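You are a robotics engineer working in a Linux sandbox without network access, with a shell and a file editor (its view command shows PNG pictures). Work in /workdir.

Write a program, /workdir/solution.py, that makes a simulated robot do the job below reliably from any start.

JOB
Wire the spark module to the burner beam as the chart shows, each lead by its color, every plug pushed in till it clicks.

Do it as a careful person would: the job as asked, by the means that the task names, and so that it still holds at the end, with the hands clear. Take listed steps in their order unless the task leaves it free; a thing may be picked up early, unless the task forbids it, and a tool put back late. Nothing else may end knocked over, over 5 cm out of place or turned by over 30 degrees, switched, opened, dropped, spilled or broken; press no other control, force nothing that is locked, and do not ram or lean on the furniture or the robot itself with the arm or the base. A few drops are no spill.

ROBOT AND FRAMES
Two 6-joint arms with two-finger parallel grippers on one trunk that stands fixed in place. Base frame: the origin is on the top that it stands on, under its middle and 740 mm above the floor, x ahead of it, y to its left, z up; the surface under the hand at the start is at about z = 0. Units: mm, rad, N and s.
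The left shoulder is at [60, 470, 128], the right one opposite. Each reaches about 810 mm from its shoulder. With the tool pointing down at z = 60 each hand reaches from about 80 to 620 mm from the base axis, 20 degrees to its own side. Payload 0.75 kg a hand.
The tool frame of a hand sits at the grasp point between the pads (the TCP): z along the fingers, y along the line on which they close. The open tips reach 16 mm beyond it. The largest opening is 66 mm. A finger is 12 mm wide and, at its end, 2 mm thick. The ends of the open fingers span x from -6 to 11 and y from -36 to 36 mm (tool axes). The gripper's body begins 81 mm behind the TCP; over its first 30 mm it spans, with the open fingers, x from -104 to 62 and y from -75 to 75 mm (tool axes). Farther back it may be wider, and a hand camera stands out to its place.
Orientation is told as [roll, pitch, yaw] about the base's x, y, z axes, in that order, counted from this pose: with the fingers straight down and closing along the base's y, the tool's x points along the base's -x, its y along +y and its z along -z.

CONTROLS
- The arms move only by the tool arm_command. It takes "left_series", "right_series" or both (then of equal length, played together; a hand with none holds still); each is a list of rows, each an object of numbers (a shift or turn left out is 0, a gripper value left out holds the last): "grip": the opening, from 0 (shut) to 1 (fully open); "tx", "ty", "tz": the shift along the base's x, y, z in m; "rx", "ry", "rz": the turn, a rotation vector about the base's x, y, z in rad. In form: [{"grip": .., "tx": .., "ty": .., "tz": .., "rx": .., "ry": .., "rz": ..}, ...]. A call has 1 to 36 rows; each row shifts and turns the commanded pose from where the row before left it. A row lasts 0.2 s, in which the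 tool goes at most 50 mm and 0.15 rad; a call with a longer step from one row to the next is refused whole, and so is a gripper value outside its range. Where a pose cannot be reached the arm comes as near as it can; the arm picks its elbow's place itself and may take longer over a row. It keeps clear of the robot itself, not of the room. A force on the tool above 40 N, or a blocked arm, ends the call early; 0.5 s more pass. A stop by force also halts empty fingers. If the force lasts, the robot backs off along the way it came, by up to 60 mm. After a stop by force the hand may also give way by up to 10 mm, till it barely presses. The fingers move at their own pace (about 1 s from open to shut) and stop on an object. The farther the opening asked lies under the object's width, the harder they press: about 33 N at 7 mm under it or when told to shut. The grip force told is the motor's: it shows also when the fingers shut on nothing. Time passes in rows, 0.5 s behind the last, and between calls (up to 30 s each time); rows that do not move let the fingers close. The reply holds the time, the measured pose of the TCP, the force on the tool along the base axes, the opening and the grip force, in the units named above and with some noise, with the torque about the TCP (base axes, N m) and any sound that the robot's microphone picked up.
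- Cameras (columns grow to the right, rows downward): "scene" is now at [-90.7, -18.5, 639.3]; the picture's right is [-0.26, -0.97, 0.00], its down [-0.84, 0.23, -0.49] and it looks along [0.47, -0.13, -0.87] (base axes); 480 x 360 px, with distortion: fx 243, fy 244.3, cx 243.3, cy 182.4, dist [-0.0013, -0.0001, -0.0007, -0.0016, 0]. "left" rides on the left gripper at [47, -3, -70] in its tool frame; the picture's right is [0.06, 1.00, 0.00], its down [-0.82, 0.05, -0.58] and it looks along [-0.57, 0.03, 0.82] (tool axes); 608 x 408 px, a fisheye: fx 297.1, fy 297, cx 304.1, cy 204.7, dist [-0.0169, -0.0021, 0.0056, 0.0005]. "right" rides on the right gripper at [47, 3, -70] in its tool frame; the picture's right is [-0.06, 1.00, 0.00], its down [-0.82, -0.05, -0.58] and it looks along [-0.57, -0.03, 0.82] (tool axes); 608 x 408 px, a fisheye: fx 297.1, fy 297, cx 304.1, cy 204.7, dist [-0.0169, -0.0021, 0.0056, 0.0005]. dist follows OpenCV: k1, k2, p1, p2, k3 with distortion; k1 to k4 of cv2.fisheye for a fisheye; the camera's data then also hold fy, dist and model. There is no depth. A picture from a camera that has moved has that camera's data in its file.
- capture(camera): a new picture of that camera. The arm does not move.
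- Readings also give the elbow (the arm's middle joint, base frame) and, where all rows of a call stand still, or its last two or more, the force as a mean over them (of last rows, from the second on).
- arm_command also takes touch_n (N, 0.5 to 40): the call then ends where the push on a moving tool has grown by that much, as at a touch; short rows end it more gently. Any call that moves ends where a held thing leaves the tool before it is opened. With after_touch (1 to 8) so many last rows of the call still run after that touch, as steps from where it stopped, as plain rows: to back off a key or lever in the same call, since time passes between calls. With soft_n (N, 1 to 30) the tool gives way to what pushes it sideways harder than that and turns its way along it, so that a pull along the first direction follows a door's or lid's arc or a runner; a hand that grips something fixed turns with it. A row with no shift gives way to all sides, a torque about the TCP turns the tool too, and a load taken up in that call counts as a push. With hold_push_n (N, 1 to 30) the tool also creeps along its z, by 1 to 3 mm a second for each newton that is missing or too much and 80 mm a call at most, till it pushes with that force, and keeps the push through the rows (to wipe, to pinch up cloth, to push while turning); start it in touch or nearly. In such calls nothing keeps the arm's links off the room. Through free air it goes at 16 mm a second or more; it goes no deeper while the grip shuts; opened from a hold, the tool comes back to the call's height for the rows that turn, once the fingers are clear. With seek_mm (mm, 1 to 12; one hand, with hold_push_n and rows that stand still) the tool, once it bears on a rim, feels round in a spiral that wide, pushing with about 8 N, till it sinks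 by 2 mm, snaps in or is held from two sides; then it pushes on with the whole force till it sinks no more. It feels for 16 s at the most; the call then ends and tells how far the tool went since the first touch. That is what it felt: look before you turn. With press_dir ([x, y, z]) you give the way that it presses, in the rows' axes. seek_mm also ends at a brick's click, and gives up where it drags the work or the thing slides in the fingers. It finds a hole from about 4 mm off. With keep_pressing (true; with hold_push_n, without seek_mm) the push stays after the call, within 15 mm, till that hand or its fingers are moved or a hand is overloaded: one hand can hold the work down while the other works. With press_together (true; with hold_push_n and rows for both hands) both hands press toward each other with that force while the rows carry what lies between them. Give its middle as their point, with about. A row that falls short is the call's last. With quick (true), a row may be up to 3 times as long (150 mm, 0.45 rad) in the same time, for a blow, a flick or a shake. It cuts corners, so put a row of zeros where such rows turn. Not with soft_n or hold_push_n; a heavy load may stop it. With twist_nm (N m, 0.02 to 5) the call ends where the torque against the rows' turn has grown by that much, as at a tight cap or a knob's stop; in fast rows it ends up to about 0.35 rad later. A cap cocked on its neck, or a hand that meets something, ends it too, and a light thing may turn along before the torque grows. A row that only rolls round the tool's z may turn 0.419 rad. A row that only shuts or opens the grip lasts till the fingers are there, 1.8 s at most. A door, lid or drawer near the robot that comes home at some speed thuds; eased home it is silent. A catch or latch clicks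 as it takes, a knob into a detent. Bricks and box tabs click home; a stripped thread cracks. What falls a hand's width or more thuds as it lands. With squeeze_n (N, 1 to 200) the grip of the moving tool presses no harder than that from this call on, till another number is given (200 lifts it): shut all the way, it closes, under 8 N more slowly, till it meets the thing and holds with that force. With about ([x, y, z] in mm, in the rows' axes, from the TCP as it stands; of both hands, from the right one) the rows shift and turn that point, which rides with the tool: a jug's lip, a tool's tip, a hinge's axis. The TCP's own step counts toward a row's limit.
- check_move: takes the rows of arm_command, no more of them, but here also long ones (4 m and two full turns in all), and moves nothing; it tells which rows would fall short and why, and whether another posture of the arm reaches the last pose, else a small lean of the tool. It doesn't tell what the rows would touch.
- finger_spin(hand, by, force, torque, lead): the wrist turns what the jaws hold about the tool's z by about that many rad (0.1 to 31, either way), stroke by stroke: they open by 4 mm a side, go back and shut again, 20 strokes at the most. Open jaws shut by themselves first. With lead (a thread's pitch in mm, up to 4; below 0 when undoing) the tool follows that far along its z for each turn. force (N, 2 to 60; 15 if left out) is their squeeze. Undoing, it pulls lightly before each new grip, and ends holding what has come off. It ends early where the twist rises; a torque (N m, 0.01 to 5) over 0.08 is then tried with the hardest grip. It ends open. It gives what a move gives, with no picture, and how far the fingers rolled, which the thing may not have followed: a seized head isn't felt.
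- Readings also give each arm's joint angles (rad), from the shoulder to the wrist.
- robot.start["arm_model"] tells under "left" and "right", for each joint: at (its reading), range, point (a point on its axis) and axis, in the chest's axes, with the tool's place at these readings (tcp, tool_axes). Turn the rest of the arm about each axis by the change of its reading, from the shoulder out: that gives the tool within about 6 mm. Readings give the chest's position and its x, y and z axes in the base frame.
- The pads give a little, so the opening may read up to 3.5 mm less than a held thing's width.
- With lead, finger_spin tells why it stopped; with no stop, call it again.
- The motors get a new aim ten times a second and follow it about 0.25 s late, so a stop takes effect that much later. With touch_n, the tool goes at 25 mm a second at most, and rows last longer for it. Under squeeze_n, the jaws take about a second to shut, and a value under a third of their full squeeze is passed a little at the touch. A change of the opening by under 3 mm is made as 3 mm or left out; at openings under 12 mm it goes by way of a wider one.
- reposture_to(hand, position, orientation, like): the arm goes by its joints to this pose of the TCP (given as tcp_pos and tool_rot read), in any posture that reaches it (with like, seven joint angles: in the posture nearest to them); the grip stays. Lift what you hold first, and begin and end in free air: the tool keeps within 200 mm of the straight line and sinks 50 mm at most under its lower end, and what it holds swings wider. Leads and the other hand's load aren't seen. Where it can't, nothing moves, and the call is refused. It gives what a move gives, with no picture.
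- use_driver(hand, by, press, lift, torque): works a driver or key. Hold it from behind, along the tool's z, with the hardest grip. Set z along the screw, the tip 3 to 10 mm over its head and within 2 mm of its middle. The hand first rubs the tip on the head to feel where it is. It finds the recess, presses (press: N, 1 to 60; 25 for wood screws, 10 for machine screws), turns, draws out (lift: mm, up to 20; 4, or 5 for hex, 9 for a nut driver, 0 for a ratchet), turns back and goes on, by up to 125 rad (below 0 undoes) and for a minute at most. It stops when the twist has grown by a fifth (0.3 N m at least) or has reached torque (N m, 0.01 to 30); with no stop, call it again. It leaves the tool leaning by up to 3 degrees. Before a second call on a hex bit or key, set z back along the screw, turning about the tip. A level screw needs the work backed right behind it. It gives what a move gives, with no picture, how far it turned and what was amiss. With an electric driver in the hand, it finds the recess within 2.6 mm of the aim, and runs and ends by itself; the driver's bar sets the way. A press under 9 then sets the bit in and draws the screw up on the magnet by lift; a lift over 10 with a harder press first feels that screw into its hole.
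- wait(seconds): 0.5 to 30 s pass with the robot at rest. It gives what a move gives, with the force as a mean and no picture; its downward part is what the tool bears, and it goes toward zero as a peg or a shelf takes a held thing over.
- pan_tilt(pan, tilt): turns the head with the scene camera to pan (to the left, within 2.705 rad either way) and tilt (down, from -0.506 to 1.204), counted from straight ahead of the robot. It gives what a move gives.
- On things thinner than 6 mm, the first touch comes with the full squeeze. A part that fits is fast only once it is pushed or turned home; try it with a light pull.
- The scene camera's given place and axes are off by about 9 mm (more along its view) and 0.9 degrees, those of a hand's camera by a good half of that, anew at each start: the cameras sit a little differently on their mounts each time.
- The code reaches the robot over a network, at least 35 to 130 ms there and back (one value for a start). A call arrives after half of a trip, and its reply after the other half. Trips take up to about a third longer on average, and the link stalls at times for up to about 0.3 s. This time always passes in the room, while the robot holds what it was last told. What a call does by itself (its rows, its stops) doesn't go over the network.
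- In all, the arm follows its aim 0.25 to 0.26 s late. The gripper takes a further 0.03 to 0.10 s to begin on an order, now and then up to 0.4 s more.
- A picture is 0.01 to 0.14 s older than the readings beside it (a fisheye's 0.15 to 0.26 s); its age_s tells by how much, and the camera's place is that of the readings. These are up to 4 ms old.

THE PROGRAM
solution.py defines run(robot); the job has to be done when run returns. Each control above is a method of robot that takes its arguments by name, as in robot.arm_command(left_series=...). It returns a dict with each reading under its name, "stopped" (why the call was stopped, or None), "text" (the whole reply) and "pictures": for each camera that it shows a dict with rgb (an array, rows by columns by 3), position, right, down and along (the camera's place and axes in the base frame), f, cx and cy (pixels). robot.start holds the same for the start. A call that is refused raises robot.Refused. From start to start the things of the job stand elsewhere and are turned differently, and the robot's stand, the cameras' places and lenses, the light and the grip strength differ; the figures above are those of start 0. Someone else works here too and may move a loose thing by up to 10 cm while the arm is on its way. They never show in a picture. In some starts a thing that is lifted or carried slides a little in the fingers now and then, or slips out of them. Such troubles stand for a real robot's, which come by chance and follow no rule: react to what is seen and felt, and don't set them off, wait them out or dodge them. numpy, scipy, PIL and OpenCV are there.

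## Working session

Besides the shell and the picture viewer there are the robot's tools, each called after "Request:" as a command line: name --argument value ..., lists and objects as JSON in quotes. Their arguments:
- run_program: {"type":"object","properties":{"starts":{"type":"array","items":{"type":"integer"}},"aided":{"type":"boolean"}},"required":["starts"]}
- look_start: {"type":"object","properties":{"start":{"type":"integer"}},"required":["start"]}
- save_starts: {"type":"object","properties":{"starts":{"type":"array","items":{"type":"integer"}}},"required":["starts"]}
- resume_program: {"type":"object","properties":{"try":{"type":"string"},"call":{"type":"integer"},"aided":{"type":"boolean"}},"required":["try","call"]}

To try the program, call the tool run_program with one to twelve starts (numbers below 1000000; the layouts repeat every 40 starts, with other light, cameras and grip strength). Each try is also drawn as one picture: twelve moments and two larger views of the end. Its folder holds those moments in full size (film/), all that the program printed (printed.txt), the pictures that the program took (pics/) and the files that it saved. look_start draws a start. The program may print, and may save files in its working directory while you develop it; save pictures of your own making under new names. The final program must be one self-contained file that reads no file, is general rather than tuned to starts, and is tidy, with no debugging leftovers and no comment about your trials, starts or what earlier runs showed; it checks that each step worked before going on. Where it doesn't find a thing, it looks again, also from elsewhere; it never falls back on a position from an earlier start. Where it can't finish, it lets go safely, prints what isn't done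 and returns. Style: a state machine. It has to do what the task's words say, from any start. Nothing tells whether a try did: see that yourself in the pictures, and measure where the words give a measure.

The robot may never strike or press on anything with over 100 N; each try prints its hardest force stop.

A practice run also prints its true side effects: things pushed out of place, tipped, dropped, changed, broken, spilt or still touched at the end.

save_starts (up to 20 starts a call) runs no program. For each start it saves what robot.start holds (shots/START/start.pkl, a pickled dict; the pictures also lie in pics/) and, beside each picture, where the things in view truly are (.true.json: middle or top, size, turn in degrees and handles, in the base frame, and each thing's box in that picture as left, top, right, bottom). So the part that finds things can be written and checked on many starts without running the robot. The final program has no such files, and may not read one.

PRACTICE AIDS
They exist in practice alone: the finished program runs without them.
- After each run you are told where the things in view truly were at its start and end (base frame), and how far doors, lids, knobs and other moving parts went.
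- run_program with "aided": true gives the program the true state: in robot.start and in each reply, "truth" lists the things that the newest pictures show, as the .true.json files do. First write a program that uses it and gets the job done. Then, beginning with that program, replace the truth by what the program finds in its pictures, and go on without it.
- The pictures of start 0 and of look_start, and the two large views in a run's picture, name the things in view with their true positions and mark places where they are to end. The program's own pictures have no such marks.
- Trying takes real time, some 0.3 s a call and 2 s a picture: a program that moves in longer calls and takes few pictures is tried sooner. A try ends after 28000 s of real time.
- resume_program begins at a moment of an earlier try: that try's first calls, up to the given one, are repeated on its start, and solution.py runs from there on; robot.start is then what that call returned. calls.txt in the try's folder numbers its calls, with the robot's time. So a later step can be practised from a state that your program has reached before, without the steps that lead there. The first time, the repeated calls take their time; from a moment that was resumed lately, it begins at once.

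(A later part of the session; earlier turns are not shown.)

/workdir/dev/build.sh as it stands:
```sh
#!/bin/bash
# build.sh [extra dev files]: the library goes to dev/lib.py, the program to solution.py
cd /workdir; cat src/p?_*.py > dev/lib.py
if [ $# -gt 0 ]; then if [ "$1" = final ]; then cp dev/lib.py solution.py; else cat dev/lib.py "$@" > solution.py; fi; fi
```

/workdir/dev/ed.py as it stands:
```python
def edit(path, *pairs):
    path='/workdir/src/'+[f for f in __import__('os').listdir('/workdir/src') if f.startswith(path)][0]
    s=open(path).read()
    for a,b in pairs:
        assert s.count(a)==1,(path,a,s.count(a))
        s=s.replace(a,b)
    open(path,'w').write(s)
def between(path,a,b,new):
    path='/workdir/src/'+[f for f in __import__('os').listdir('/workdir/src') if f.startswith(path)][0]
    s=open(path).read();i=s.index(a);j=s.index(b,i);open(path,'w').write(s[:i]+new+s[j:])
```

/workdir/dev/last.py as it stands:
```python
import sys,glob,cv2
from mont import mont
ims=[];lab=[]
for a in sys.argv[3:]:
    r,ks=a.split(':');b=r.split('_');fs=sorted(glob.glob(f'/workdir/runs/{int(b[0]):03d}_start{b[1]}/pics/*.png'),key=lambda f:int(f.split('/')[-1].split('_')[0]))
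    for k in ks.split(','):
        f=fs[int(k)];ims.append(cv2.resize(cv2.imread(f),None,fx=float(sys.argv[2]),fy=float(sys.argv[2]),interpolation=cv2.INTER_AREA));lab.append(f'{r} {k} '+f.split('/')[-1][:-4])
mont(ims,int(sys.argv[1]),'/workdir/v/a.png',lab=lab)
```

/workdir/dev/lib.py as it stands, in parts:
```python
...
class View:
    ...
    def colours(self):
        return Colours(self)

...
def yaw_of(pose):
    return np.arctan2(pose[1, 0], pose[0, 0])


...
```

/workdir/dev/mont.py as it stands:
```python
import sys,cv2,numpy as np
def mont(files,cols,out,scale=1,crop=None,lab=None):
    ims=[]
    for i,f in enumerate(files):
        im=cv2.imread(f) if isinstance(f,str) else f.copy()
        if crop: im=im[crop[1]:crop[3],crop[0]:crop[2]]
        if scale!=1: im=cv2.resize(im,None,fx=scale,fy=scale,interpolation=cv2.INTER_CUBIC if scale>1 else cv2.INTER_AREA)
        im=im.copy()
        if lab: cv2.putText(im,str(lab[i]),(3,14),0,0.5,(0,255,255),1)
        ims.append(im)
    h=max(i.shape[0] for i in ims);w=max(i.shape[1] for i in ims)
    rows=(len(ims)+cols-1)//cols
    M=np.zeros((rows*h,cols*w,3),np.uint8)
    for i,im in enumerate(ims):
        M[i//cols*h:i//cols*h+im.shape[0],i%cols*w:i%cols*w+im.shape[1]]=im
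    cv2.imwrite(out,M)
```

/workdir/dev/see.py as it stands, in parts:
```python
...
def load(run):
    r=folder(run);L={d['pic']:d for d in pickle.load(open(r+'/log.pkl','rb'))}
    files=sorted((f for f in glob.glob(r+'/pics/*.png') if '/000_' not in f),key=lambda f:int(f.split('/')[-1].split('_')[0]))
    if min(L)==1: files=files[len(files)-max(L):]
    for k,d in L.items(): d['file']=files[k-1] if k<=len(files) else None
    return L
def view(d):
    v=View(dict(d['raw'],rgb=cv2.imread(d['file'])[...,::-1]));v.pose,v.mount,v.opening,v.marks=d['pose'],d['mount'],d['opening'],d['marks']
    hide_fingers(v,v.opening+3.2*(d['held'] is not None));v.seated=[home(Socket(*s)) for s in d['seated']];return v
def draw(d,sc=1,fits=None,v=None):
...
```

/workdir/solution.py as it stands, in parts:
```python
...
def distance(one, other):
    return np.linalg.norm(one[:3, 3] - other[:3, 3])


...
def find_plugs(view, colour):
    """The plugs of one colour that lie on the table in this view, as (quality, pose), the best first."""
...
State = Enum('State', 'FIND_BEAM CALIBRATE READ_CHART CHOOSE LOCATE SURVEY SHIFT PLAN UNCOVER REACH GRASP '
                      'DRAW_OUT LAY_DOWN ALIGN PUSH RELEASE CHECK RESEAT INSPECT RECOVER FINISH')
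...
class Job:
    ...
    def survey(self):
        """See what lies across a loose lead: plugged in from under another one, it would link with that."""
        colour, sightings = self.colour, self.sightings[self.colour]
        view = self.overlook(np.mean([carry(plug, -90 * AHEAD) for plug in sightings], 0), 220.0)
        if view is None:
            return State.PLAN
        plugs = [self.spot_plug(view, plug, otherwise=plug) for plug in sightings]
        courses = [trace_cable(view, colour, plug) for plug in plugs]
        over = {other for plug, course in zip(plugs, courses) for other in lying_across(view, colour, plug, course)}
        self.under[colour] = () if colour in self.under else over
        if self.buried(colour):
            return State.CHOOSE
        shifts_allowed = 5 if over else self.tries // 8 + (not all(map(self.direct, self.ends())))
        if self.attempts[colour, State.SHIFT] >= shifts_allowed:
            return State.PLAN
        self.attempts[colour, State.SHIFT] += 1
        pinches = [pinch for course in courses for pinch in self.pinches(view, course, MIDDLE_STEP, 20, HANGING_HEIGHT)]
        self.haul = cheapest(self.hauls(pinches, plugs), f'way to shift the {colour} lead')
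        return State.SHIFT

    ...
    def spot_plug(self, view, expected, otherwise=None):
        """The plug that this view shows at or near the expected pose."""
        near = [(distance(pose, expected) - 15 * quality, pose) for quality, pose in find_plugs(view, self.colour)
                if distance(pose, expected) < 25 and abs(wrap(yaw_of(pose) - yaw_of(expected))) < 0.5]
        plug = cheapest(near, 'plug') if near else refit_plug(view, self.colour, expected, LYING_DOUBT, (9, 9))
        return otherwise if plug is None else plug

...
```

View /workdir/v/a.png

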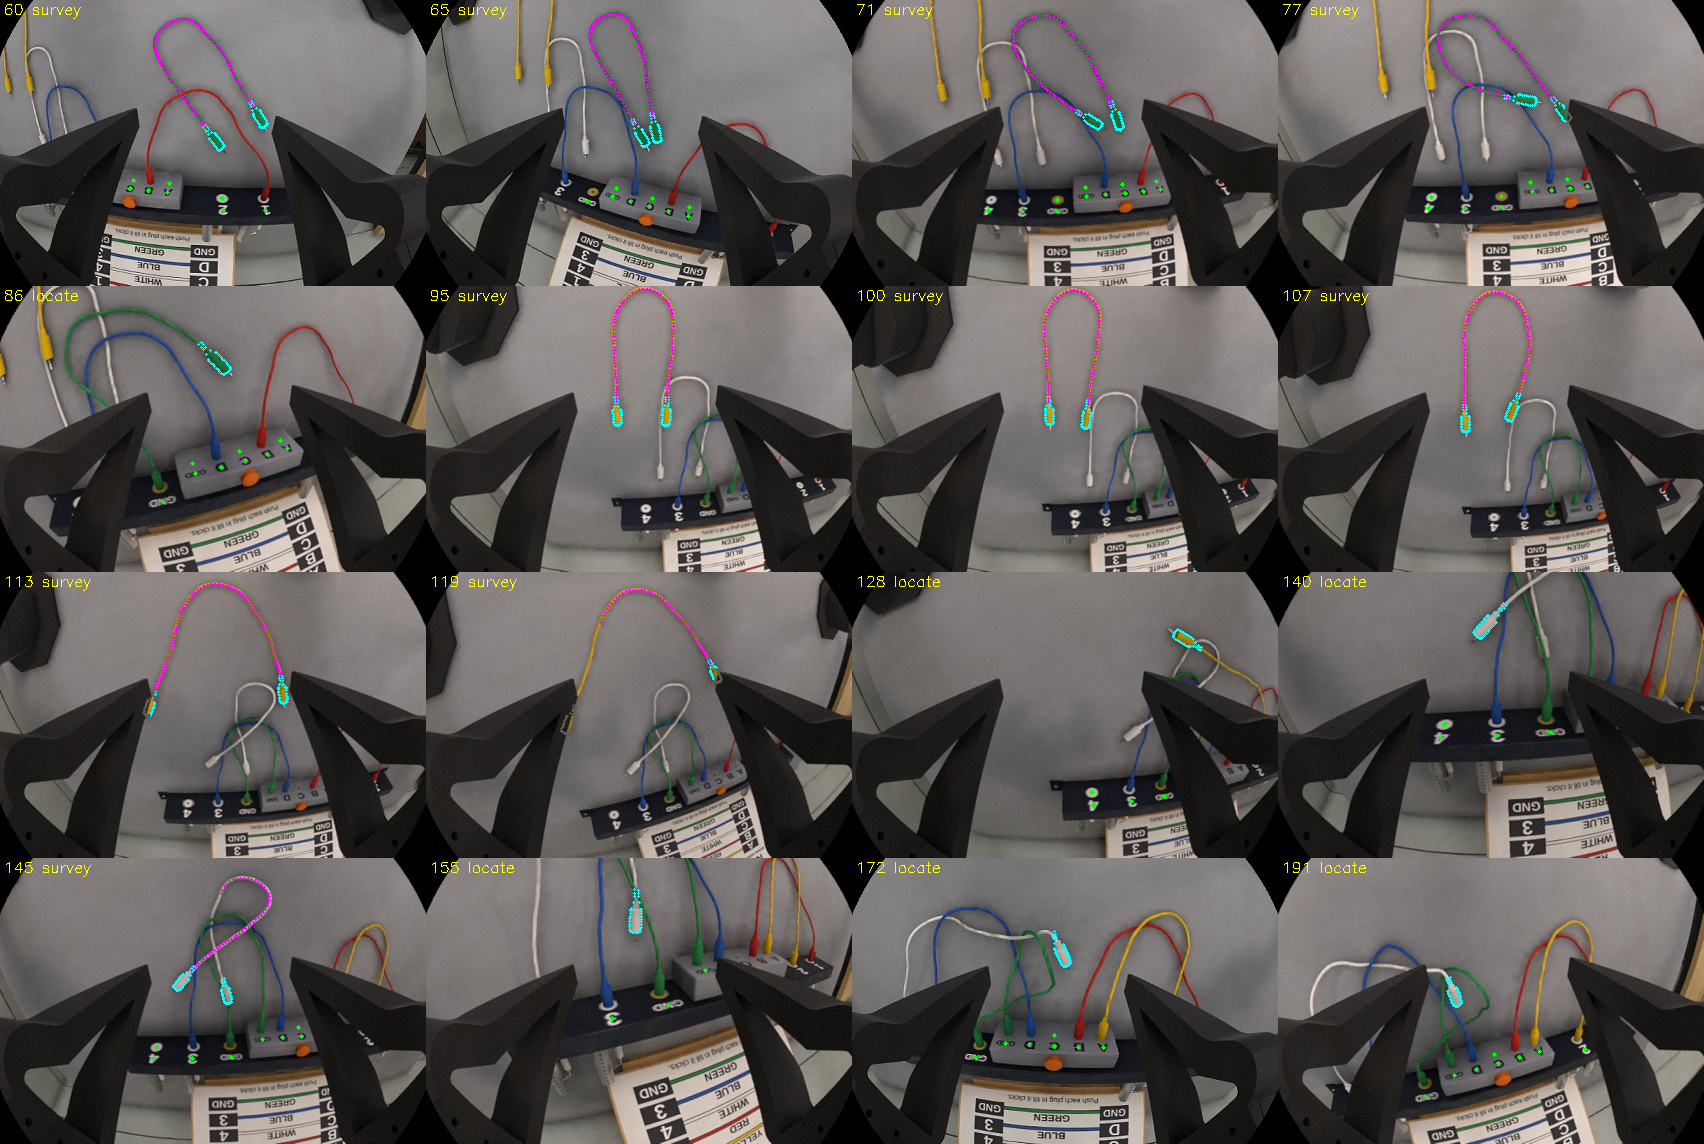

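```bash
cd /workdir/dev; cat > q6.py <<'E'
from see import *
d=load('41_4133')[145];v=view(d)
print([len(c) for c in d['courses']],[ (f[2][:3,3],np.degrees(yaw_of(f[2]))) for f in d['fits'] if f[2] is not None])
a=draw(d,4,v=v)[60:900,900:1650]
m=v.colours.mask['white'];im=v.rgb[...,::-1].astype(np.uint8).copy();im[m]=(255,0,255)
b=cv2.resize(im,None,fx=4,fy=4,interpolation=cv2.INTER_NEAREST)[60:900,900:1650]
cv2.imwrite('/workdir/v/a.png',cv2.resize(np.hstack([a,b]),None,fx=.8,fy=.8,interpolation=cv2.INTER_AREA))
E
python q6.py; grep -n -A8 "pic145" /workdir/runs/041_start4133/trace.txt | cut -c1-260; sed -n 868,925p /workdir/runs/041_start4133/trace.txt | cut -c1-170
```

```text
[50] [(array([ -84.8, -193.3,    6.2]), np.float64(-42.37664778399018)), (array([ -54.1, -122.9,    2.7]), np.float64(8.99509086281492))]
788:   #459 pic145 r marks 9 jump [-0.4  0.1 -0.2] cpu 1.0
789-     found white ['1.20 [ -84.8 -193.3    6.2] y-42.4 r-7.2', '0.89 [ -54.1 -122.9    2.7] y9.0 r-12.2'] T[431.0, -73.0, 7.0] y191 r1 T[403.0, -144.0, 7.0] y135 r-5
790-     across white set() steps 50
791-PLAN white #459 sim 833 real 1667
792-   errand right 0.5 False [ -85.8 -192.4    7.7] y-42.2 r0.0 -> ('beam', '4') [  19.2 -255.    32. ] y0.0 r0.0 roll 0.00
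793-REACH white #459 sim 833 real 1667
794-   #460 r mv [ -86.9 -191.4   74.7] err [ 0.2  1.1 -1. ] rot [ 0.  -0.   0.2] F [0.9 3.1 3.6] w 44.0  st 0.00
795-   #461 pic146 r marks 4 jump [ 0.2 -0.2  1.3] cpu 0.6
796-     found white ['1.05 [ -85.8 -192.8    8.1] y-43.1 r-5.9', '0.42 [ -64.8 -113.7    9.3] y-73.6 r1.6'] T[431.0, -73.0, 7.0] y191 r1 T[403.0, -144.0, 7.0] y135 r-5
     pin [-14.3  -1.    0.5] held [-3.8 -0.  15.1] vs first [ 0.  -0.  -0.4] [ 0.  -0.8  0.1]
   #502 r mv [-40.4  -2.9  43.4] err [0.2 0.7 0.7] rot [0.2 0.3 0.3] F [-1.   1.3  2.3] w 11.5  st 0.18
   #503 pic161 r marks 2 jump [ 0.1 -0.8 -0. ] cpu 0.5
     pin [-3.5  0.2  0.2] held [-4.  -0.1 15.2] vs first [-0.2 -0.1 -0.3] [-0.1 -0.4 -0.1]
PUSH white #503 sim 894 real 1805
   #504 r mv [-35.7  -2.8  43.4] err [ 2.6 -1.  -0.5] rot [-0.1 -0.2  0. ] F [-16.5  -9.4  -0.1] w 11.5 11.0 st 0.22
   #505 r mv [-31.1  -2.8  43.4] err [ 1.9 -0.9 -0. ] rot [-0.1  0.3  0.1] F [-16.2  -9.4  -0.3] w 11.5 11.0 st 0.27
   #506 r mv [-27.3  -2.8  43.4] err [-0.8 -0.7  0. ] rot [ 0.1  0.4 -0.3] F [-20.7 -15.7   0.2] w 11.5 11.0 st 0.28
   #507 r mv [-26.1  -2.8  43.4] err [-0.8 -0.6 -0.3] rot [ 0.3  0.4 -0.4] F [-17.4  -3.2   2.4] w 11.5 17.0 st 0.29
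   #508 pic162 r marks 1 jump [-0.3  0.1  0.7] cpu 0.5
     pin [ 9.1 -0.7  0.5] held [-3.6 -0.1 15. ] vs first [ 0.2 -0.1 -0.5] [-0.1 -0.9 -0.2]
   #509 r mv [-25.1  -2.7  43.4] err [ 0.  -0.4  0.8] rot [ 0.1  0.3 -0.5] F [-29.5 -10.3   3.4] w 11.5 23.0 st 0.34
     STOPPED stopped in row 5 (right hand): the force on the tool passed its limit at 40 N (the readings are from after the stop); the commanded pose is now the measured 
RELEASE white #510 sim 905 real 1844
   #511 r mv [-25.1  -2.2  44.6] err [ 0.  -0.1  0. ] rot [-0.1 -0.1 -0.1] F [1.8 4.  1.5] w 11.5  st 0.36
   #512 grip 23.0 -> 22.6
   #513 r mv [-40.5  -2.6  89.2] err [-0.8 -2.1 -9.2] rot [-0.4  0.8  0.1] F [12.6 17.7 -0.8] w 22.6  st 0.34
CHECK white #513 sim 909 real 1858
   #514 r mv [-173.  -437.4  230.7] err [-1.3  0.4  5.7] rot [ 0.1 -0.4 -0.1] F [ 0.6  0.3 -6.7] w 22.6  st 0.00
   #515 l mv [-35.4   0.   94.1] err [ 0.9  0.1 -2.8] rot [0.5 0.4 0.3] F [-11.3  16.3  -2.7] w 65.9  st 0.07
   #516 pic163 l marks 5 jump [-0.1  0.2 -0. ] cpu 0.8
     refit white [-14.3   0.2  31.8] y-0.7 r-1.6 d [-1.5  0.2 -0.2] T[474.0, 50.0, 32.0] y0 r0 T[509.0, -205.0, 32.0] y180 r0
     gap white ('module', 'C') 1.5
RESEAT white #516 sim 916 real 1868
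   #517 l mv [-15.7   0.   89. ] err [ 0.9  1.6 -0.1] rot [-0.1 -0.  -0.2] F [-10.3  12.3   0.2] w 23.3  st 0.00
   #518 l mv [-15.7   0.   61. ] err [-1.2 -0.3 -0.4] rot [-0.1 -0.1  0.1] F [ 1.9 -2.4  4.9] w 23.3  st 0.00
   #519 pic164 l marks 3 jump [ 0.1 -0.3  0.5] cpu 0.6
     refit white [-14.7   0.   32.2] y-0.4 r-1.1 d [-0.4  0.   0.2] T[474.0, 50.0, 32.0] y0 r0 T[509.0, -205.0, 32.0] y180 r0
   #520 l mv [-15.9   0.   44.3] err [-0.2 -1.2  2.9] rot [-0.4 -0.1 -0. ] F [ 1.3 -4.6  5.9] w 23.3  st 0.00
   #521 pic165 l marks 0 jump [0. 0. 0.] cpu 0.1
     refit white [-14.7   0.4  32.4] y-0.3 r-0.8 d [0.1 0.4 0.2] T[474.0, 50.0, 32.0] y0 r0 T[509.0, -205.0, 32.0] y180 r0
   #522 l mv [-15.9   0.4  50.5] err [-1.1 -0.2 -3.3] rot [ 0.1  0.4 -0.2] F [-0.1  0.9 -5.7] w 23.3  st 0.00
   #523 pic166 l marks 0 jump [0. 0. 0.] cpu 0.1
     refit white [-14.9   0.3  32.4] y-0.2 r-0.6 d [-0.3 -0.1 -0.1] T[474.0, 50.0, 32.0] y0 r0 T[509.0, -205.0, 32.0] y180 r0
   #524 l mv [-16.2   0.3  44.4] err [-0.4 -0.7  2. ] rot [ 0.1 -0.2  0. ] F [ 1.7 -2.7  5.2] w 22.9  st 0.00
   #525 pic167 l marks 0 jump [0. 0. 0.] cpu 0.1
     refit white [-14.9   0.2  32.5] y-0.2 r-0.5 d [ 0.1 -0.1  0.1] T[474.0, 50.0, 32.0] y0 r0 T[509.0, -205.0, 32.0] y180 r0
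GRASP white #525 sim 925 real 1892
   #526 grip 0 -> 11.5
PUSH white #526 sim 927 real 1896
   #527 l mv [-14.8   0.   45.9] err [-1.9 -0.4 -1.1] rot [-0.   0.4  0.2] F [-20.8  11.4   2.3] w 11.5 11.0 st 0.00
   #528 l mv [-14.8   0.   45.9] err [-1.9 -0.3 -1. ] rot [ 0.1  0.4 -0.2] F [-22.8  14.8   1. ] w 11.5 11.0 st 0.00
   #529 l mv [-14.8   0.   47.2] err [-1.8 -0.6 -2.2] rot [0.3 0.6 0.1] F [-25.6   8.3   1.8] w 11.5 17.0 st 0.00
   #530 pic168 l marks 0 jump [0. 0. 0.] cpu 0.2
     pin [12.1 -0.5  0. ] held [ 4.1 -0.1 13. ] vs first [-0.9 -0.1 -0.2] [-0.1 -1.6 -0.1]
   #531 l mv [-14.4   0.1  46.6] err [-1.7 -0.4 -1.1] rot [-0.   0.4  0.1] F [-30.8  10.9   3.4] w 11.5 23.0 st 0.00
   #532 pic169 l marks 0 jump [0. 0. 0.] cpu 0.2
     pin [12.4 -0.4 -0.1] held [ 4.1 -0.1 13. ] vs first [-0.9 -0.1 -0.2] [ 0.  -1.5  0.1]
   #533 l mv [-16.   -0.3  45.6] err [ 0.1  0.2 -0.2] rot [0.1 0.1 0.2] F [-7.4  8.4  3.1] w 11.5  st 0.00
   #534 pic170 l marks 0 jump [0. 0. 0.] cpu 0.2
     pin [12.3 -0.1 -0.3] held [ 4.2 -0.1 12.8] vs first [-0.8 -0.1 -0.4] [ 0.  -1.3  0. ]
   #535 l mv [-14.1   0.1  46.5] err [-1.9 -0.7 -1. ] rot [-0.1  0.6  0.6] F [-33.5  10.2   6. ] w 11.5 23.0 st 0.00
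   #536 pic171 l marks 0 jump [0. 0. 0.] cpu 0.3
     pin [12.2 -0.4 -0.1] held [ 4.2 -0.1 12.7] vs first [-0.8 -0.1 -0.4] [-0.  -1.2 -0. ]
  TROUBLE the white plug does not click
RECOVER white #536 sim 937 real 1932
   #537 l mv [-52.   -0.6  45.5] err [ 0.6  1.4 -3.5] rot [0.5 0.2 0.1] F [ 11.2 -14.8  -2.4] w 11.5  st 0.00
   #538 l mv [-132.2   -0.6   64.7] err [-0.1  0.9  0. ] rot [-0.4 -0.2  0.2] F [ 2.  -3.5  4.5] w 11.5  st 0.00
```

View /workdir/v/a.png

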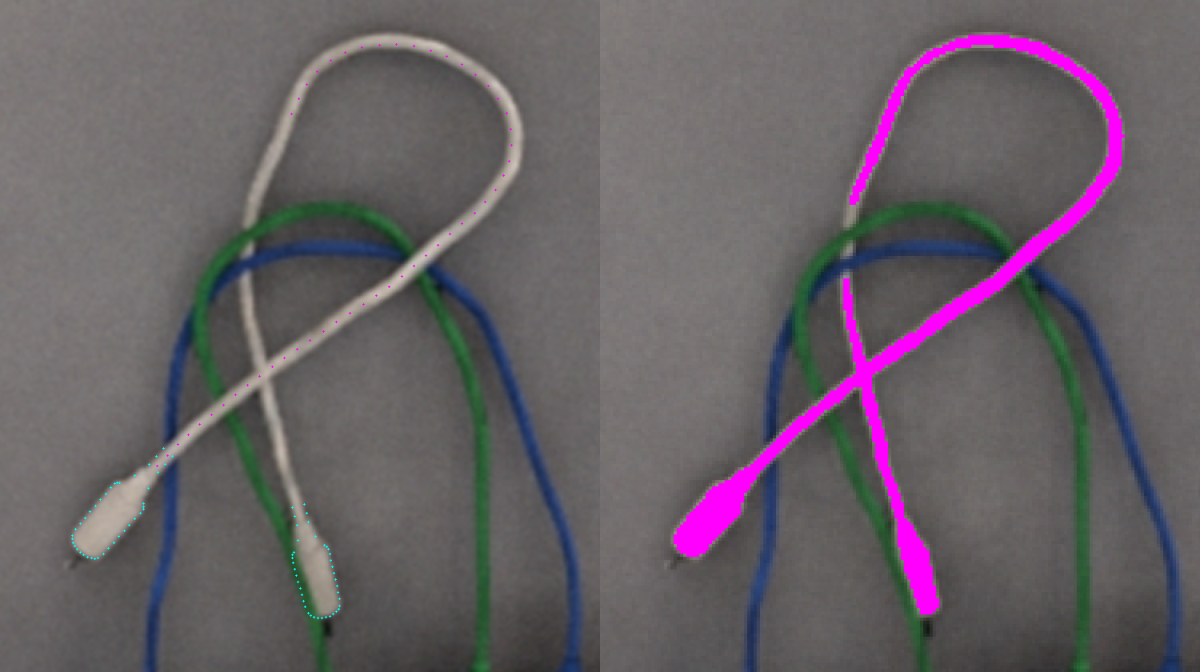

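```bash
cd /workdir/dev; cat > /tmp/e.py <<'E'
from ed import *
edit('p5',('''            return State.PLAN
        plugs = [self.spot_plug(view, plug, otherwise=plug) for plug in sightings]
''','''            return State.PLAN
        if len(sightings) == 1:
            sightings += [pose for quality, pose in find_plugs(view, colour)
                          if quality > 0.75 and distance(pose, sightings[0]) > 22][:1]
        plugs = [self.spot_plug(view, plug, otherwise=plug) for plug in sightings]
'''))
E
PYTHONPATH=. python /tmp/e.py; ./build.sh final; cd ..; python -m py_compile solution.py && echo ok; grep -nE "open\(|pickle|truth|import os|import sys" solution.py; awk 'length>120' solution.py | wc -l; python -m pyflakes solution.py 2>&1 | head; wc -l solution.py; cp solution.py dev/solution_042.py; cp -r src dev/src_042; ls runs | grep -E "698227|174831|211854|289273|338336|189144|717668|357580|74432|477730|36168|490603"
```

```text
ok
0
python3.13: No module named pyflakes
1969 solution.py
```

Request:
run_program --starts '[698227,174831,211854,289273,338336,189144,717668,357580,74432,477730,36168,490603]'

```text
start 698227: the program ran to its end; ended at 810 s after 426 calls; force stops 0; side effects: none; picture: runs/042_start698227/film.png
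truly, at the start (base frame, mm): red lead middle [312.0, -6.0, 4.0]; red plug middle [433.0, -32.0, 6.0], turned -121.0 degrees; red plug middle [391.0, -100.0, 6.0], turned -121.0 degrees; yellow lead middle [346.0, -323.0, 3.0]; yellow plug middle [470.0, -329.0, 7.0], turned -112.0 degrees; yellow plug middle [440.0, -403.0, 7.0], turned -112.0 degrees; blue lead middle [277.0, 53.0, 3.0]; blue plug middle [391.0, 103.0, 7.0], turned -86.0 degrees; blue plug middle [396.0, 24.0, 7.0], turned -88.0 degrees; white lead middle [353.0, -138.0, 3.0]; white plug middle [473.0, -167.0, 7.0], turned -122.0 degrees; white plug middle [431.0, -234.0, 7.0], turned -122.0 degrees; green lead middle [323.0, 247.0, 3.0]; green plug middle [444.0, 273.0, 7.0], turned -97.0 degrees; green plug middle [434.0, 193.0, 7.0], turned -97.0 degrees
truly, at the end (base frame, mm): red lead middle [388.0, 97.0, 16.0]; red plug middle [509.0, 195.0, 32.0], turned -90.0 degrees; red plug middle [477.0, -16.0, 32.0], turned -90.0 degrees; yellow lead middle [379.0, 81.0, 17.0]; yellow plug middle [509.0, 115.0, 32.0], turned -90.0 degrees; yellow plug middle [477.0, 18.0, 32.0], turned -90.0 degrees; blue lead middle [382.0, -168.0, 15.0]; blue plug middle [477.0, -84.0, 32.0], turned -90.0 degrees; blue plug middle [509.0, -235.0, 32.0], turned -90.0 degrees; white lead middle [396.0, -183.0, 15.0]; white plug middle [477.0, -50.0, 32.0], turned -90.0 degrees; white plug middle [509.0, -305.0, 32.0], turned -90.0 degrees; green lead middle [380.0, -162.0, 17.0]; green plug middle [477.0, -118.0, 32.0], turned -90.0 degrees; green plug middle [509.0, -170.0, 32.0], turned -90.0 degrees
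All leads are plugged in as the chart shows.

start 174831: the program ran to its end; ended at 1097 s after 562 calls; force stops 0; side effects: none; picture: runs/042_start174831/film.png
truly, at the start (base frame, mm): red lead middle [282.0, -91.0, 4.0]; red plug middle [376.0, -17.0, 6.0], turned -68.0 degrees; red plug middle [409.0, -89.0, 7.0], turned -73.0 degrees; yellow lead middle [286.0, -358.0, 3.0]; yellow plug middle [375.0, -272.0, 7.0], turned -65.0 degrees; yellow plug middle [409.0, -344.0, 7.0], turned -65.0 degrees; blue lead middle [262.0, 104.0, 3.0]; blue plug middle [384.0, 124.0, 7.0], turned -99.0 degrees; blue plug middle [370.0, 45.0, 7.0], turned -99.0 degrees; white lead middle [254.0, -168.0, 3.0]; white plug middle [364.0, -124.0, 7.0], turned -95.0 degrees; white plug middle [377.0, -210.0, 7.0], turned -89.0 degrees; green lead middle [172.0, 93.0, 4.0]; green plug middle [277.0, 159.0, 7.0], turned -76.0 degrees; green plug middle [295.0, 80.0, 7.0], turned -75.0 degrees
truly, at the end (base frame, mm): red lead middle [388.0, 95.0, 15.0]; red plug middle [509.0, 195.0, 32.0], turned -89.0 degrees; red plug middle [477.0, -16.0, 32.0], turned -90.0 degrees; yellow lead middle [381.0, 84.0, 16.0]; yellow plug middle [509.0, 115.0, 32.0], turned -90.0 degrees; yellow plug middle [477.0, 18.0, 32.0], turned -90.0 degrees; blue lead middle [381.0, -167.0, 18.0]; blue plug middle [477.0, -84.0, 32.0], turned -90.0 degrees; blue plug middle [509.0, -235.0, 32.0], turned -90.0 degrees; white lead middle [396.0, -185.0, 15.0]; white plug middle [477.0, -50.0, 32.0], turned -89.0 degrees; white plug middle [509.0, -305.0, 32.0], turned -90.0 degrees; green lead middle [379.0, -158.0, 15.0]; green plug middle [477.0, -118.0, 32.0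], turned -90.0 degrees; green plug middle [509.0, -170.0, 32.0], turned -90.0 degrees
All leads are plugged in as the chart shows.

start 211854: the program ran to its end; ended at 935 s after 517 calls; force stops 0; side effects: none; picture: runs/042_start211854/film.png
truly, at the start (base frame, mm): red lead middle [281.0, -16.0, 3.0]; red plug middle [374.0, 66.0, 7.0], turned -68.0 degrees; red plug middle [405.0, -8.0, 7.0], turned -68.0 degrees; yellow lead middle [292.0, -288.0, 3.0]; yellow plug middle [389.0, -211.0, 7.0], turned -71.0 degrees; yellow plug middle [416.0, -287.0, 7.0], turned -71.0 degrees; blue lead middle [297.0, 152.0, 3.0]; blue plug middle [415.0, 189.0, 7.0], turned -91.0 degrees; blue plug middle [413.0, 109.0, 7.0], turned -91.0 degrees; white lead middle [325.0, -150.0, 3.0]; white plug middle [415.0, -66.0, 7.0], turned -66.0 degrees; white plug middle [448.0, -139.0, 7.0], turned -66.0 degrees; green lead middle [212.0, 310.0, 3.0]; green plug middle [319.0, 370.0, 7.0], turned -79.0 degrees; green plug middle [334.0, 292.0, 7.0], turned -79.0 degrees
truly, at the end (base frame, mm): red lead middle [388.0, 196.0, 15.0]; red plug middle [509.0, 295.0, 32.0], turned -90.0 degrees; red plug middle [477.0, 84.0, 32.0], turned -90.0 degrees; yellow lead middle [379.0, 179.0, 16.0]; yellow plug middle [509.0, 215.0, 32.0], turned -90.0 degrees; yellow plug middle [477.0, 118.0, 32.0], turned -90.0 degrees; blue lead middle [382.0, -69.0, 15.0]; blue plug middle [477.0, 16.0, 32.0], turned -90.0 degrees; white lead middle [396.0, -82.0, 15.0]; white plug middle [477.0, 50.0, 32.0], turned -90.0 degrees; green lead middle [380.0, -59.0, 17.0]; green plug middle [477.0, -18.0, 32.0], turned -90.0 degrees
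All leads are plugged in as the chart shows.

start 289273: the program ran to its end; ended at 815 s after 447 calls; force stops 0; side effects: none; picture: runs/042_start289273/film.png
truly, at the start (base frame, mm): red lead middle [310.0, 54.0, 4.0]; red plug middle [428.0, 85.0, 7.0], turned -95.0 degrees; red plug middle [422.0, 6.0, 7.0], turned -95.0 degrees; yellow lead middle [336.0, -366.0, 3.0]; yellow plug middle [456.0, -334.0, 7.0], turned -94.0 degrees; yellow plug middle [450.0, -414.0, 7.0], turned -94.0 degrees; blue lead middle [226.0, -36.0, 3.0]; blue plug middle [335.0, 21.0, 7.0], turned -82.0 degrees; blue plug middle [347.0, -59.0, 7.0], turned -82.0 degrees; white lead middle [326.0, -253.0, 3.0]; white plug middle [432.0, -190.0, 7.0], turned -78.0 degrees; white plug middle [449.0, -268.0, 7.0], turned -78.0 degrees; green lead middle [328.0, 201.0, 3.0]; green plug middle [410.0, 294.0, 7.0], turned -60.0 degrees; green plug middle [450.0, 225.0, 7.0], turned -60.0 degrees
truly, at the end (base frame, mm): red lead middle [388.0, 94.0, 15.0]; red plug middle [509.0, 195.0, 32.0], turned -90.0 degrees; red plug middle [477.0, -16.0, 32.0], turned -90.0 degrees; yellow lead middle [379.0, 76.0, 16.0]; yellow plug middle [509.0, 115.0, 32.0], turned -90.0 degrees; yellow plug middle [477.0, 18.0, 32.0], turned -90.0 degrees; blue lead middle [383.0, -173.0, 14.0]; blue plug middle [477.0, -84.0, 32.0], turned -90.0 degrees; blue plug middle [509.0, -235.0, 32.0], turned -90.0 degrees; white lead middle [396.0, -182.0, 18.0]; white plug middle [477.0, -50.0, 32.0], turned -90.0 degrees; white plug middle [509.0, -305.0, 32.0], turned -90.0 degrees; green lead middle [380.0, -163.0, 17.0]; green plug middle [477.0, -118.0, 32.0], turned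 -90.0 degrees; green plug middle [509.0, -170.0, 32.0], turned -90.0 degrees
All leads are plugged in as the chart shows.

start 338336: the program ran to its end; ended at 828 s after 465 calls; force stops 0; side effects: none; picture: runs/042_start338336/film.png
truly, at the start (base frame, mm): red lead middle [267.0, -64.0, 3.0]; red plug middle [378.0, -12.0, 7.0], turned -84.0 degrees; red plug middle [387.0, -92.0, 7.0], turned -84.0 degrees; yellow lead middle [257.0, -373.0, 3.0]; yellow plug middle [364.0, -307.0, 7.0], turned -70.0 degrees; yellow plug middle [376.0, -381.0, 7.0], turned -79.0 degrees; blue lead middle [288.0, 89.0, 3.0]; blue plug middle [406.0, 126.0, 7.0], turned -92.0 degrees; blue plug middle [404.0, 45.0, 7.0], turned -92.0 degrees; white lead middle [260.0, -257.0, 3.0]; white plug middle [340.0, -163.0, 7.0], turned -59.0 degrees; white plug middle [381.0, -231.0, 7.0], turned -62.0 degrees; green lead middle [209.0, 257.0, 3.0]; green plug middle [332.0, 257.0, 7.0], turned -109.0 degrees; green plug middle [306.0, 181.0, 7.0], turned -109.0 degrees
truly, at the end (base frame, mm): red lead middle [389.0, 97.0, 14.0]; red plug middle [509.0, 195.0, 32.0], turned -90.0 degrees; red plug middle [477.0, -16.0, 32.0], turned -90.0 degrees; yellow lead middle [407.0, 45.0, 32.0]; yellow plug middle [509.0, 115.0, 32.0], turned 90.0 degrees; yellow plug middle [477.0, 18.0, 32.0], turned 90.0 degrees; blue lead middle [382.0, -169.0, 16.0]; blue plug middle [477.0, -84.0, 32.0], turned -90.0 degrees; blue plug middle [509.0, -235.0, 32.0], turned -90.0 degrees; white lead middle [396.0, -183.0, 16.0]; white plug middle [477.0, -50.0, 32.0], turned -90.0 degrees; white plug middle [509.0, -305.0, 32.0], turned -90.0 degrees; green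 lead middle [380.0, -162.0, 18.0]; green plug middle [477.0, -118.0, 32.0], turned -91.0 degrees; green plug middle [509.0, -170.0, 32.0], turned -90.0 degrees
All leads are plugged in as the chart shows.

start 189144: the program ran to its end; ended at 1044 s after 547 calls; force stops 0; side effects: none; picture: runs/042_start189144/film.png
truly, at the start (base frame, mm): red lead middle [266.0, -28.0, 3.0]; red plug middle [385.0, 3.0, 7.0], turned -95.0 degrees; red plug middle [379.0, -77.0, 7.0], turned -95.0 degrees; yellow lead middle [216.0, -200.0, 4.0]; yellow plug middle [336.0, -209.0, 7.0], turned -113.0 degrees; yellow plug middle [310.0, -285.0, 7.0], turned -113.0 degrees; blue lead middle [306.0, 116.0, 3.0]; blue plug middle [428.0, 136.0, 7.0], turned -99.0 degrees; blue plug middle [414.0, 57.0, 7.0], turned -100.0 degrees; white lead middle [288.0, -202.0, 3.0]; white plug middle [399.0, -156.0, 7.0], turned -93.0 degrees; white plug middle [409.0, -236.0, 7.0], turned -85.0 degrees; green lead middle [278.0, 241.0, 3.0]; green plug middle [390.0, 294.0, 7.0], turned -84.0 degrees; green plug middle [399.0, 214.0, 7.0], turned -84.0 degrees
truly, at the end (base frame, mm): red lead middle [388.0, 98.0, 15.0]; red plug middle [509.0, 195.0, 32.0], turned -90.0 degrees; red plug middle [477.0, -16.0, 32.0], turned -91.0 degrees; yellow lead middle [380.0, 80.0, 16.0]; yellow plug middle [509.0, 115.0, 32.0], turned -90.0 degrees; yellow plug middle [477.0, 18.0, 32.0], turned -90.0 degrees; blue lead middle [382.0, -167.0, 13.0]; blue plug middle [477.0, -84.0, 32.0], turned -90.0 degrees; blue plug middle [509.0, -235.0, 32.0], turned -90.0 degrees; white lead middle [396.0, -183.0, 18.0]; white plug middle [477.0, -50.0, 32.0], turned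 -90.0 degrees; white plug middle [509.0, -305.0, 32.0], turned -90.0 degrees; green lead middle [380.0, -164.0, 17.0]; green plug middle [477.0, -118.0, 32.0], turned -90.0 degrees; green plug middle [509.0, -170.0, 32.0], turned -90.0 degrees
All leads are plugged in as the chart shows.

start 717668: the program ran to its end; ended at 844 s after 471 calls; force stops 1, the hardest at 40 N; side effects: none; picture: runs/042_start717668/film.png
truly, at the start (base frame, mm): red lead middle [267.0, -65.0, 3.0]; red plug middle [372.0, 0.0, 7.0], turned -77.0 degrees; red plug middle [390.0, -78.0, 7.0], turned -77.0 degrees; yellow lead middle [289.0, -384.0, 3.0]; yellow plug middle [399.0, -328.0, 7.0], turned -82.0 degrees; yellow plug middle [410.0, -407.0, 7.0], turned -82.0 degrees; blue lead middle [323.0, 81.0, 3.0]; blue plug middle [438.0, 126.0, 7.0], turned -88.0 degrees; blue plug middle [441.0, 46.0, 7.0], turned -88.0 degrees; white lead middle [288.0, -195.0, 3.0]; white plug middle [397.0, -138.0, 7.0], turned -81.0 degrees; white plug middle [410.0, -217.0, 7.0], turned -81.0 degrees; green lead middle [271.0, 277.0, 3.0]; green plug middle [394.0, 269.0, 7.0], turned -113.0 degrees; green plug middle [364.0, 195.0, 7.0], turned -113.0 degrees
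truly, at the end (base frame, mm): red lead middle [388.0, 93.0, 14.0]; red plug middle [509.0, 195.0, 32.0], turned -89.0 degrees; red plug middle [477.0, -16.0, 32.0], turned -90.0 degrees; yellow lead middle [399.0, 55.0, 18.0]; yellow plug middle [477.0, 18.0, 32.0], turned -90.0 degrees; yellow plug middle [509.0, 115.0, 32.0], turned -90.0 degrees; blue lead middle [382.0, -169.0, 15.0]; blue plug middle [477.0, -84.0, 32.0], turned -90.0 degrees; blue plug middle [509.0, -235.0, 32.0], turned -90.0 degrees; white lead middle [396.0, -183.0, 15.0]; white plug middle [477.0, -50.0, 32.0], turned -90.0 degrees; white plug middle [509.0, -305.0, 32.0], turned -90.0 degrees; green lead middle [380.0, -162.0, 17.0]; green plug middle [477.0, -118.0, 32.0], turned -90.0 degrees; green plug middle [509.0, -170.0, 32.0], turned -90.0 degrees
SHIFT: the left arm was stopped: stopped in row 1 (left hand): the force on the tool passed its limit at 40 N (the readings are from after the stop); the commanded pose is now the measured one
All leads are plugged in as the chart shows.

start 357580: the program ran to its end; ended at 961 s after 490 calls; force stops 0; side effects: none; picture: runs/042_start357580/film.png
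truly, at the start (base frame, mm): red lead middle [316.0, -66.0, 3.0]; red plug middle [434.0, -29.0, 7.0], turned -91.0 degrees; red plug middle [432.0, -109.0, 7.0], turned -92.0 degrees; yellow lead middle [284.0, -254.0, 3.0]; yellow plug middle [406.0, -268.0, 7.0], turned -115.0 degrees; yellow plug middle [372.0, -340.0, 7.0], turned -115.0 degrees; blue lead middle [192.0, -57.0, 4.0]; blue plug middle [288.0, 28.0, 7.0], turned -64.0 degrees; blue plug middle [309.0, -49.0, 7.0], turned -66.0 degrees; white lead middle [211.0, -137.0, 4.0]; white plug middle [331.0, -126.0, 6.0], turned -102.0 degrees; white plug middle [319.0, -202.0, 7.0], turned -103.0 degrees; green lead middle [333.0, 272.0, 3.0]; green plug middle [456.0, 281.0, 7.0], turned -105.0 degrees; green plug middle [436.0, 203.0, 7.0], turned -105.0 degrees
truly, at the end (base frame, mm): red lead middle [388.0, 97.0, 16.0]; red plug middle [509.0, 195.0, 32.0], turned -90.0 degrees; red plug middle [477.0, -16.0, 32.0], turned -90.0 degrees; yellow lead middle [380.0, 81.0, 17.0]; yellow plug middle [509.0, 115.0, 32.0], turned -90.0 degrees; yellow plug middle [477.0, 18.0, 32.0], turned -90.0 degrees; blue lead middle [382.0, -169.0, 14.0]; blue plug middle [477.0, -84.0, 32.0], turned -90.0 degrees; blue plug middle [509.0, -235.0, 32.0], turned -90.0 degrees; white lead middle [395.0, -183.0, 18.0]; white plug middle [477.0, -50.0, 32.0], turned -90.0 degrees; white plug middle [509.0, -305.0, 32.0], turned -90.0 degrees; green lead middle [380.0, -162.0, 17.0]; green plug middle [477.0, -118.0, 32.0], turned -90.0 degrees; green plug middle [509.0, -170.0, 32.0], turned -90.0 degrees
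All leads are plugged in as the chart shows.

start 74432: the program ran to its end; ended at 942 s after 500 calls; force stops 0; side effects: none; picture: runs/042_start74432/film.png
truly, at the start (base frame, mm): red lead middle [259.0, -82.0, 4.0]; red plug middle [382.0, -66.0, 6.0], turned -101.0 degrees; red plug middle [365.0, -144.0, 6.0], turned -103.0 degrees; yellow lead middle [298.0, -414.0, 3.0]; yellow plug middle [378.0, -320.0, 7.0], turned -60.0 degrees; yellow plug middle [419.0, -389.0, 7.0], turned -60.0 degrees; blue lead middle [253.0, -10.0, 4.0]; blue plug middle [323.0, 90.0, 7.0], turned -54.0 degrees; blue plug middle [372.0, 27.0, 6.0], turned -56.0 degrees; white lead middle [242.0, -231.0, 3.0]; white plug middle [356.0, -183.0, 7.0], turned -86.0 degrees; white plug middle [361.0, -263.0, 7.0], turned -86.0 degrees; green lead middle [270.0, 189.0, 3.0]; green plug middle [389.0, 222.0, 7.0], turned -93.0 degrees; green plug middle [385.0, 142.0, 7.0], turned -93.0 degrees
truly, at the end (base frame, mm): red lead middle [338.0, 46.0, 15.0]; red plug middle [459.0, 145.0, 32.0], turned -90.0 degrees; red plug middle [427.0, -66.0, 32.0], turned -90.0 degrees; yellow lead middle [329.0, 25.0, 16.0]; yellow plug middle [459.0, 65.0, 32.0], turned -90.0 degrees; yellow plug middle [427.0, -32.0, 32.0], turned -90.0 degrees; blue lead middle [332.0, -220.0, 16.0]; blue plug middle [427.0, -134.0, 32.0], turned -90.0 degrees; blue plug middle [459.0, -285.0, 32.0], turned -90.0 degrees; white lead middle [346.0, -233.0, 15.0]; white plug middle [427.0, -100.0, 32.0], turned -90.0 degrees; white plug middle [459.0, -355.0, 32.0], turned -90.0 degrees; green lead middle [330.0, -212.0, 17.0]; green plug middle [427.0, -168.0, 32.0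], turned -91.0 degrees; green plug middle [459.0, -220.0, 32.0], turned -90.0 degrees
All leads are plugged in as the chart shows.

start 477730: the program ran to its end; ended at 882 s after 460 calls; force stops 0; side effects: none; picture: runs/042_start477730/film.png
truly, at the start (base frame, mm): red lead middle [272.0, -98.0, 3.0]; red plug middle [363.0, -14.0, 7.0], turned -66.0 degrees; red plug middle [395.0, -87.0, 7.0], turned -66.0 degrees; yellow lead middle [204.0, -272.0, 3.0]; yellow plug middle [298.0, -193.0, 7.0], turned -69.0 degrees; yellow plug middle [327.0, -267.0, 7.0], turned -69.0 degrees; blue lead middle [255.0, 115.0, 3.0]; blue plug middle [378.0, 126.0, 7.0], turned -104.0 degrees; blue plug middle [358.0, 48.0, 7.0], turned -104.0 degrees; white lead middle [322.0, -226.0, 6.0]; white plug middle [411.0, -141.0, 7.0], turned -67.0 degrees; white plug middle [443.0, -215.0, 7.0], turned -67.0 degrees; green lead middle [332.0, 185.0, 3.0]; green plug middle [422.0, 247.0, 7.0], turned -60.0 degrees; green plug middle [462.0, 178.0, 7.0], turned -60.0 degrees
truly, at the end (base frame, mm): red lead middle [388.0, 97.0, 15.0]; red plug middle [509.0, 195.0, 32.0], turned -90.0 degrees; red plug middle [477.0, -16.0, 32.0], turned -90.0 degrees; yellow lead middle [379.0, 80.0, 16.0]; yellow plug middle [509.0, 115.0, 32.0], turned -90.0 degrees; yellow plug middle [477.0, 18.0, 32.0], turned -90.0 degrees; blue lead middle [382.0, -169.0, 15.0]; blue plug middle [477.0, -84.0, 32.0], turned -90.0 degrees; blue plug middle [509.0, -235.0, 32.0], turned -90.0 degrees; white lead middle [396.0, -183.0, 14.0]; white plug middle [477.0, -50.0, 32.0], turned -90.0 degrees; white plug middle [509.0, -305.0, 32.0], turned -90.0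 degrees; green lead middle [380.0, -128.0, 17.0]; green plug middle [477.0, -118.0, 32.0], turned -90.0 degrees; green plug middle [509.0, -170.0, 32.0], turned -90.0 degrees
All leads are plugged in as the chart shows.

start 36168: the program ran to its end; ended at 791 s after 426 calls; force stops 0; side effects: none; picture: runs/042_start36168/film.png
truly, at the start (base frame, mm): red lead middle [264.0, 58.0, 4.0]; red plug middle [380.0, 101.0, 6.0], turned -85.0 degrees; red plug middle [382.0, 21.0, 6.0], turned -90.0 degrees; yellow lead middle [220.0, -210.0, 3.0]; yellow plug middle [339.0, -176.0, 7.0], turned -93.0 degrees; yellow plug middle [335.0, -256.0, 7.0], turned -93.0 degrees; blue lead middle [294.0, 102.0, 4.0]; blue plug middle [410.0, 143.0, 7.0], turned -90.0 degrees; blue plug middle [411.0, 62.0, 7.0], turned -88.0 degrees; white lead middle [311.0, -81.0, 3.0]; white plug middle [428.0, -43.0, 7.0], turned -91.0 degrees; white plug middle [427.0, -123.0, 7.0], turned -91.0 degrees; green lead middle [360.0, 183.0, 3.0]; green plug middle [441.0, 280.0, 7.0], turned -59.0 degrees; green plug middle [479.0, 208.0, 7.0], turned -58.0 degrees
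truly, at the end (base frame, mm): red lead middle [388.0, 197.0, 15.0]; red plug middle [509.0, 295.0, 32.0], turned -90.0 degrees; red plug middle [477.0, 84.0, 32.0], turned -90.0 degrees; yellow lead middle [379.0, 179.0, 16.0]; yellow plug middle [509.0, 215.0, 32.0], turned -90.0 degrees; yellow plug middle [477.0, 118.0, 32.0], turned -90.0 degrees; blue lead middle [382.0, -70.0, 16.0]; blue plug middle [477.0, 16.0, 32.0], turned -90.0 degrees; blue plug middle [509.0, -135.0, 32.0], turned -90.0 degrees; white lead middle [396.0, -83.0, 15.0]; white plug middle [477.0, 50.0, 32.0], turned -90.0 degrees; white plug middle [509.0, -205.0, 32.0], turned -90.0 degrees; green lead middle [379.0, -59.0, 18.0]; green plug middle [477.0, -18.0, 32.0], turned -90.0 degrees; green plug middle [509.0, -70.0, 32.0], turned -90.0 degrees
All leads are plugged in as the chart shows.

start 490603: the program ran to its end; ended at 808 s after 425 calls; force stops 0; side effects: none; picture: runs/042_start490603/film.png
truly, at the start (base frame, mm): red lead middle [259.0, -73.0, 3.0]; red plug middle [373.0, -27.0, 7.0], turned -87.0 degrees; red plug middle [377.0, -107.0, 7.0], turned -87.0 degrees; yellow lead middle [353.0, -390.0, 3.0]; yellow plug middle [468.0, -348.0, 7.0], turned -89.0 degrees; yellow plug middle [470.0, -428.0, 7.0], turned -89.0 degrees; blue lead middle [315.0, 35.0, 3.0]; blue plug middle [428.0, 85.0, 7.0], turned -85.0 degrees; blue plug middle [435.0, 5.0, 7.0], turned -85.0 degrees; white lead middle [353.0, -163.0, 3.0]; white plug middle [479.0, -170.0, 7.0], turned -116.0 degrees; white plug middle [444.0, -242.0, 7.0], turned -116.0 degrees; green lead middle [193.0, 167.0, 3.0]; green plug middle [317.0, 173.0, 7.0],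 turned -106.0 degrees; green plug middle [294.0, 96.0, 7.0], turned -106.0 degrees
truly, at the end (base frame, mm): red lead middle [388.0, 95.0, 15.0]; red plug middle [509.0, 195.0, 32.0], turned -90.0 degrees; red plug middle [477.0, -16.0, 32.0], turned -90.0 degrees; yellow lead middle [380.0, 81.0, 16.0]; yellow plug middle [509.0, 115.0, 32.0], turned -90.0 degrees; yellow plug middle [477.0, 18.0, 32.0], turned -90.0 degrees; blue lead middle [382.0, -170.0, 19.0]; blue plug middle [509.0, -235.0, 32.0], turned 90.0 degrees; blue plug middle [477.0, -84.0, 32.0], turned 90.0 degrees; white lead middle [396.0, -185.0, 15.0]; white plug middle [477.0, -50.0, 32.0], turned -90.0 degrees; white plug middle [509.0, -305.0, 32.0], turned -90.0 degrees; green lead middle [380.0, -163.0, 18.0]; green plug middle [477.0, -118.0, 32.0], turned -90.0 degrees; green plug middle [509.0, -170.0, 32.0], turned -90.0 degrees
All leads are plugged in as the chart shows.
```

```bash
cd /workdir/dev; python last.py 4 0.62 42_211854:-10,-9,-8,-7,-4,-3,-2,-1 42_338336:-10,-8,-3,-1 42_717668:-10,-8,-3,-1; grep -n -i "stop" /workdir/runs/042_start717668/calls.txt | cut -c1-250; sed -n 1,3p /workdir/runs/042_start717668/calls.txt | cut -c1-200
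```

```text
1 2.2 s arm_command
2 4.1 s arm_command
3 5.9 s arm_command
```

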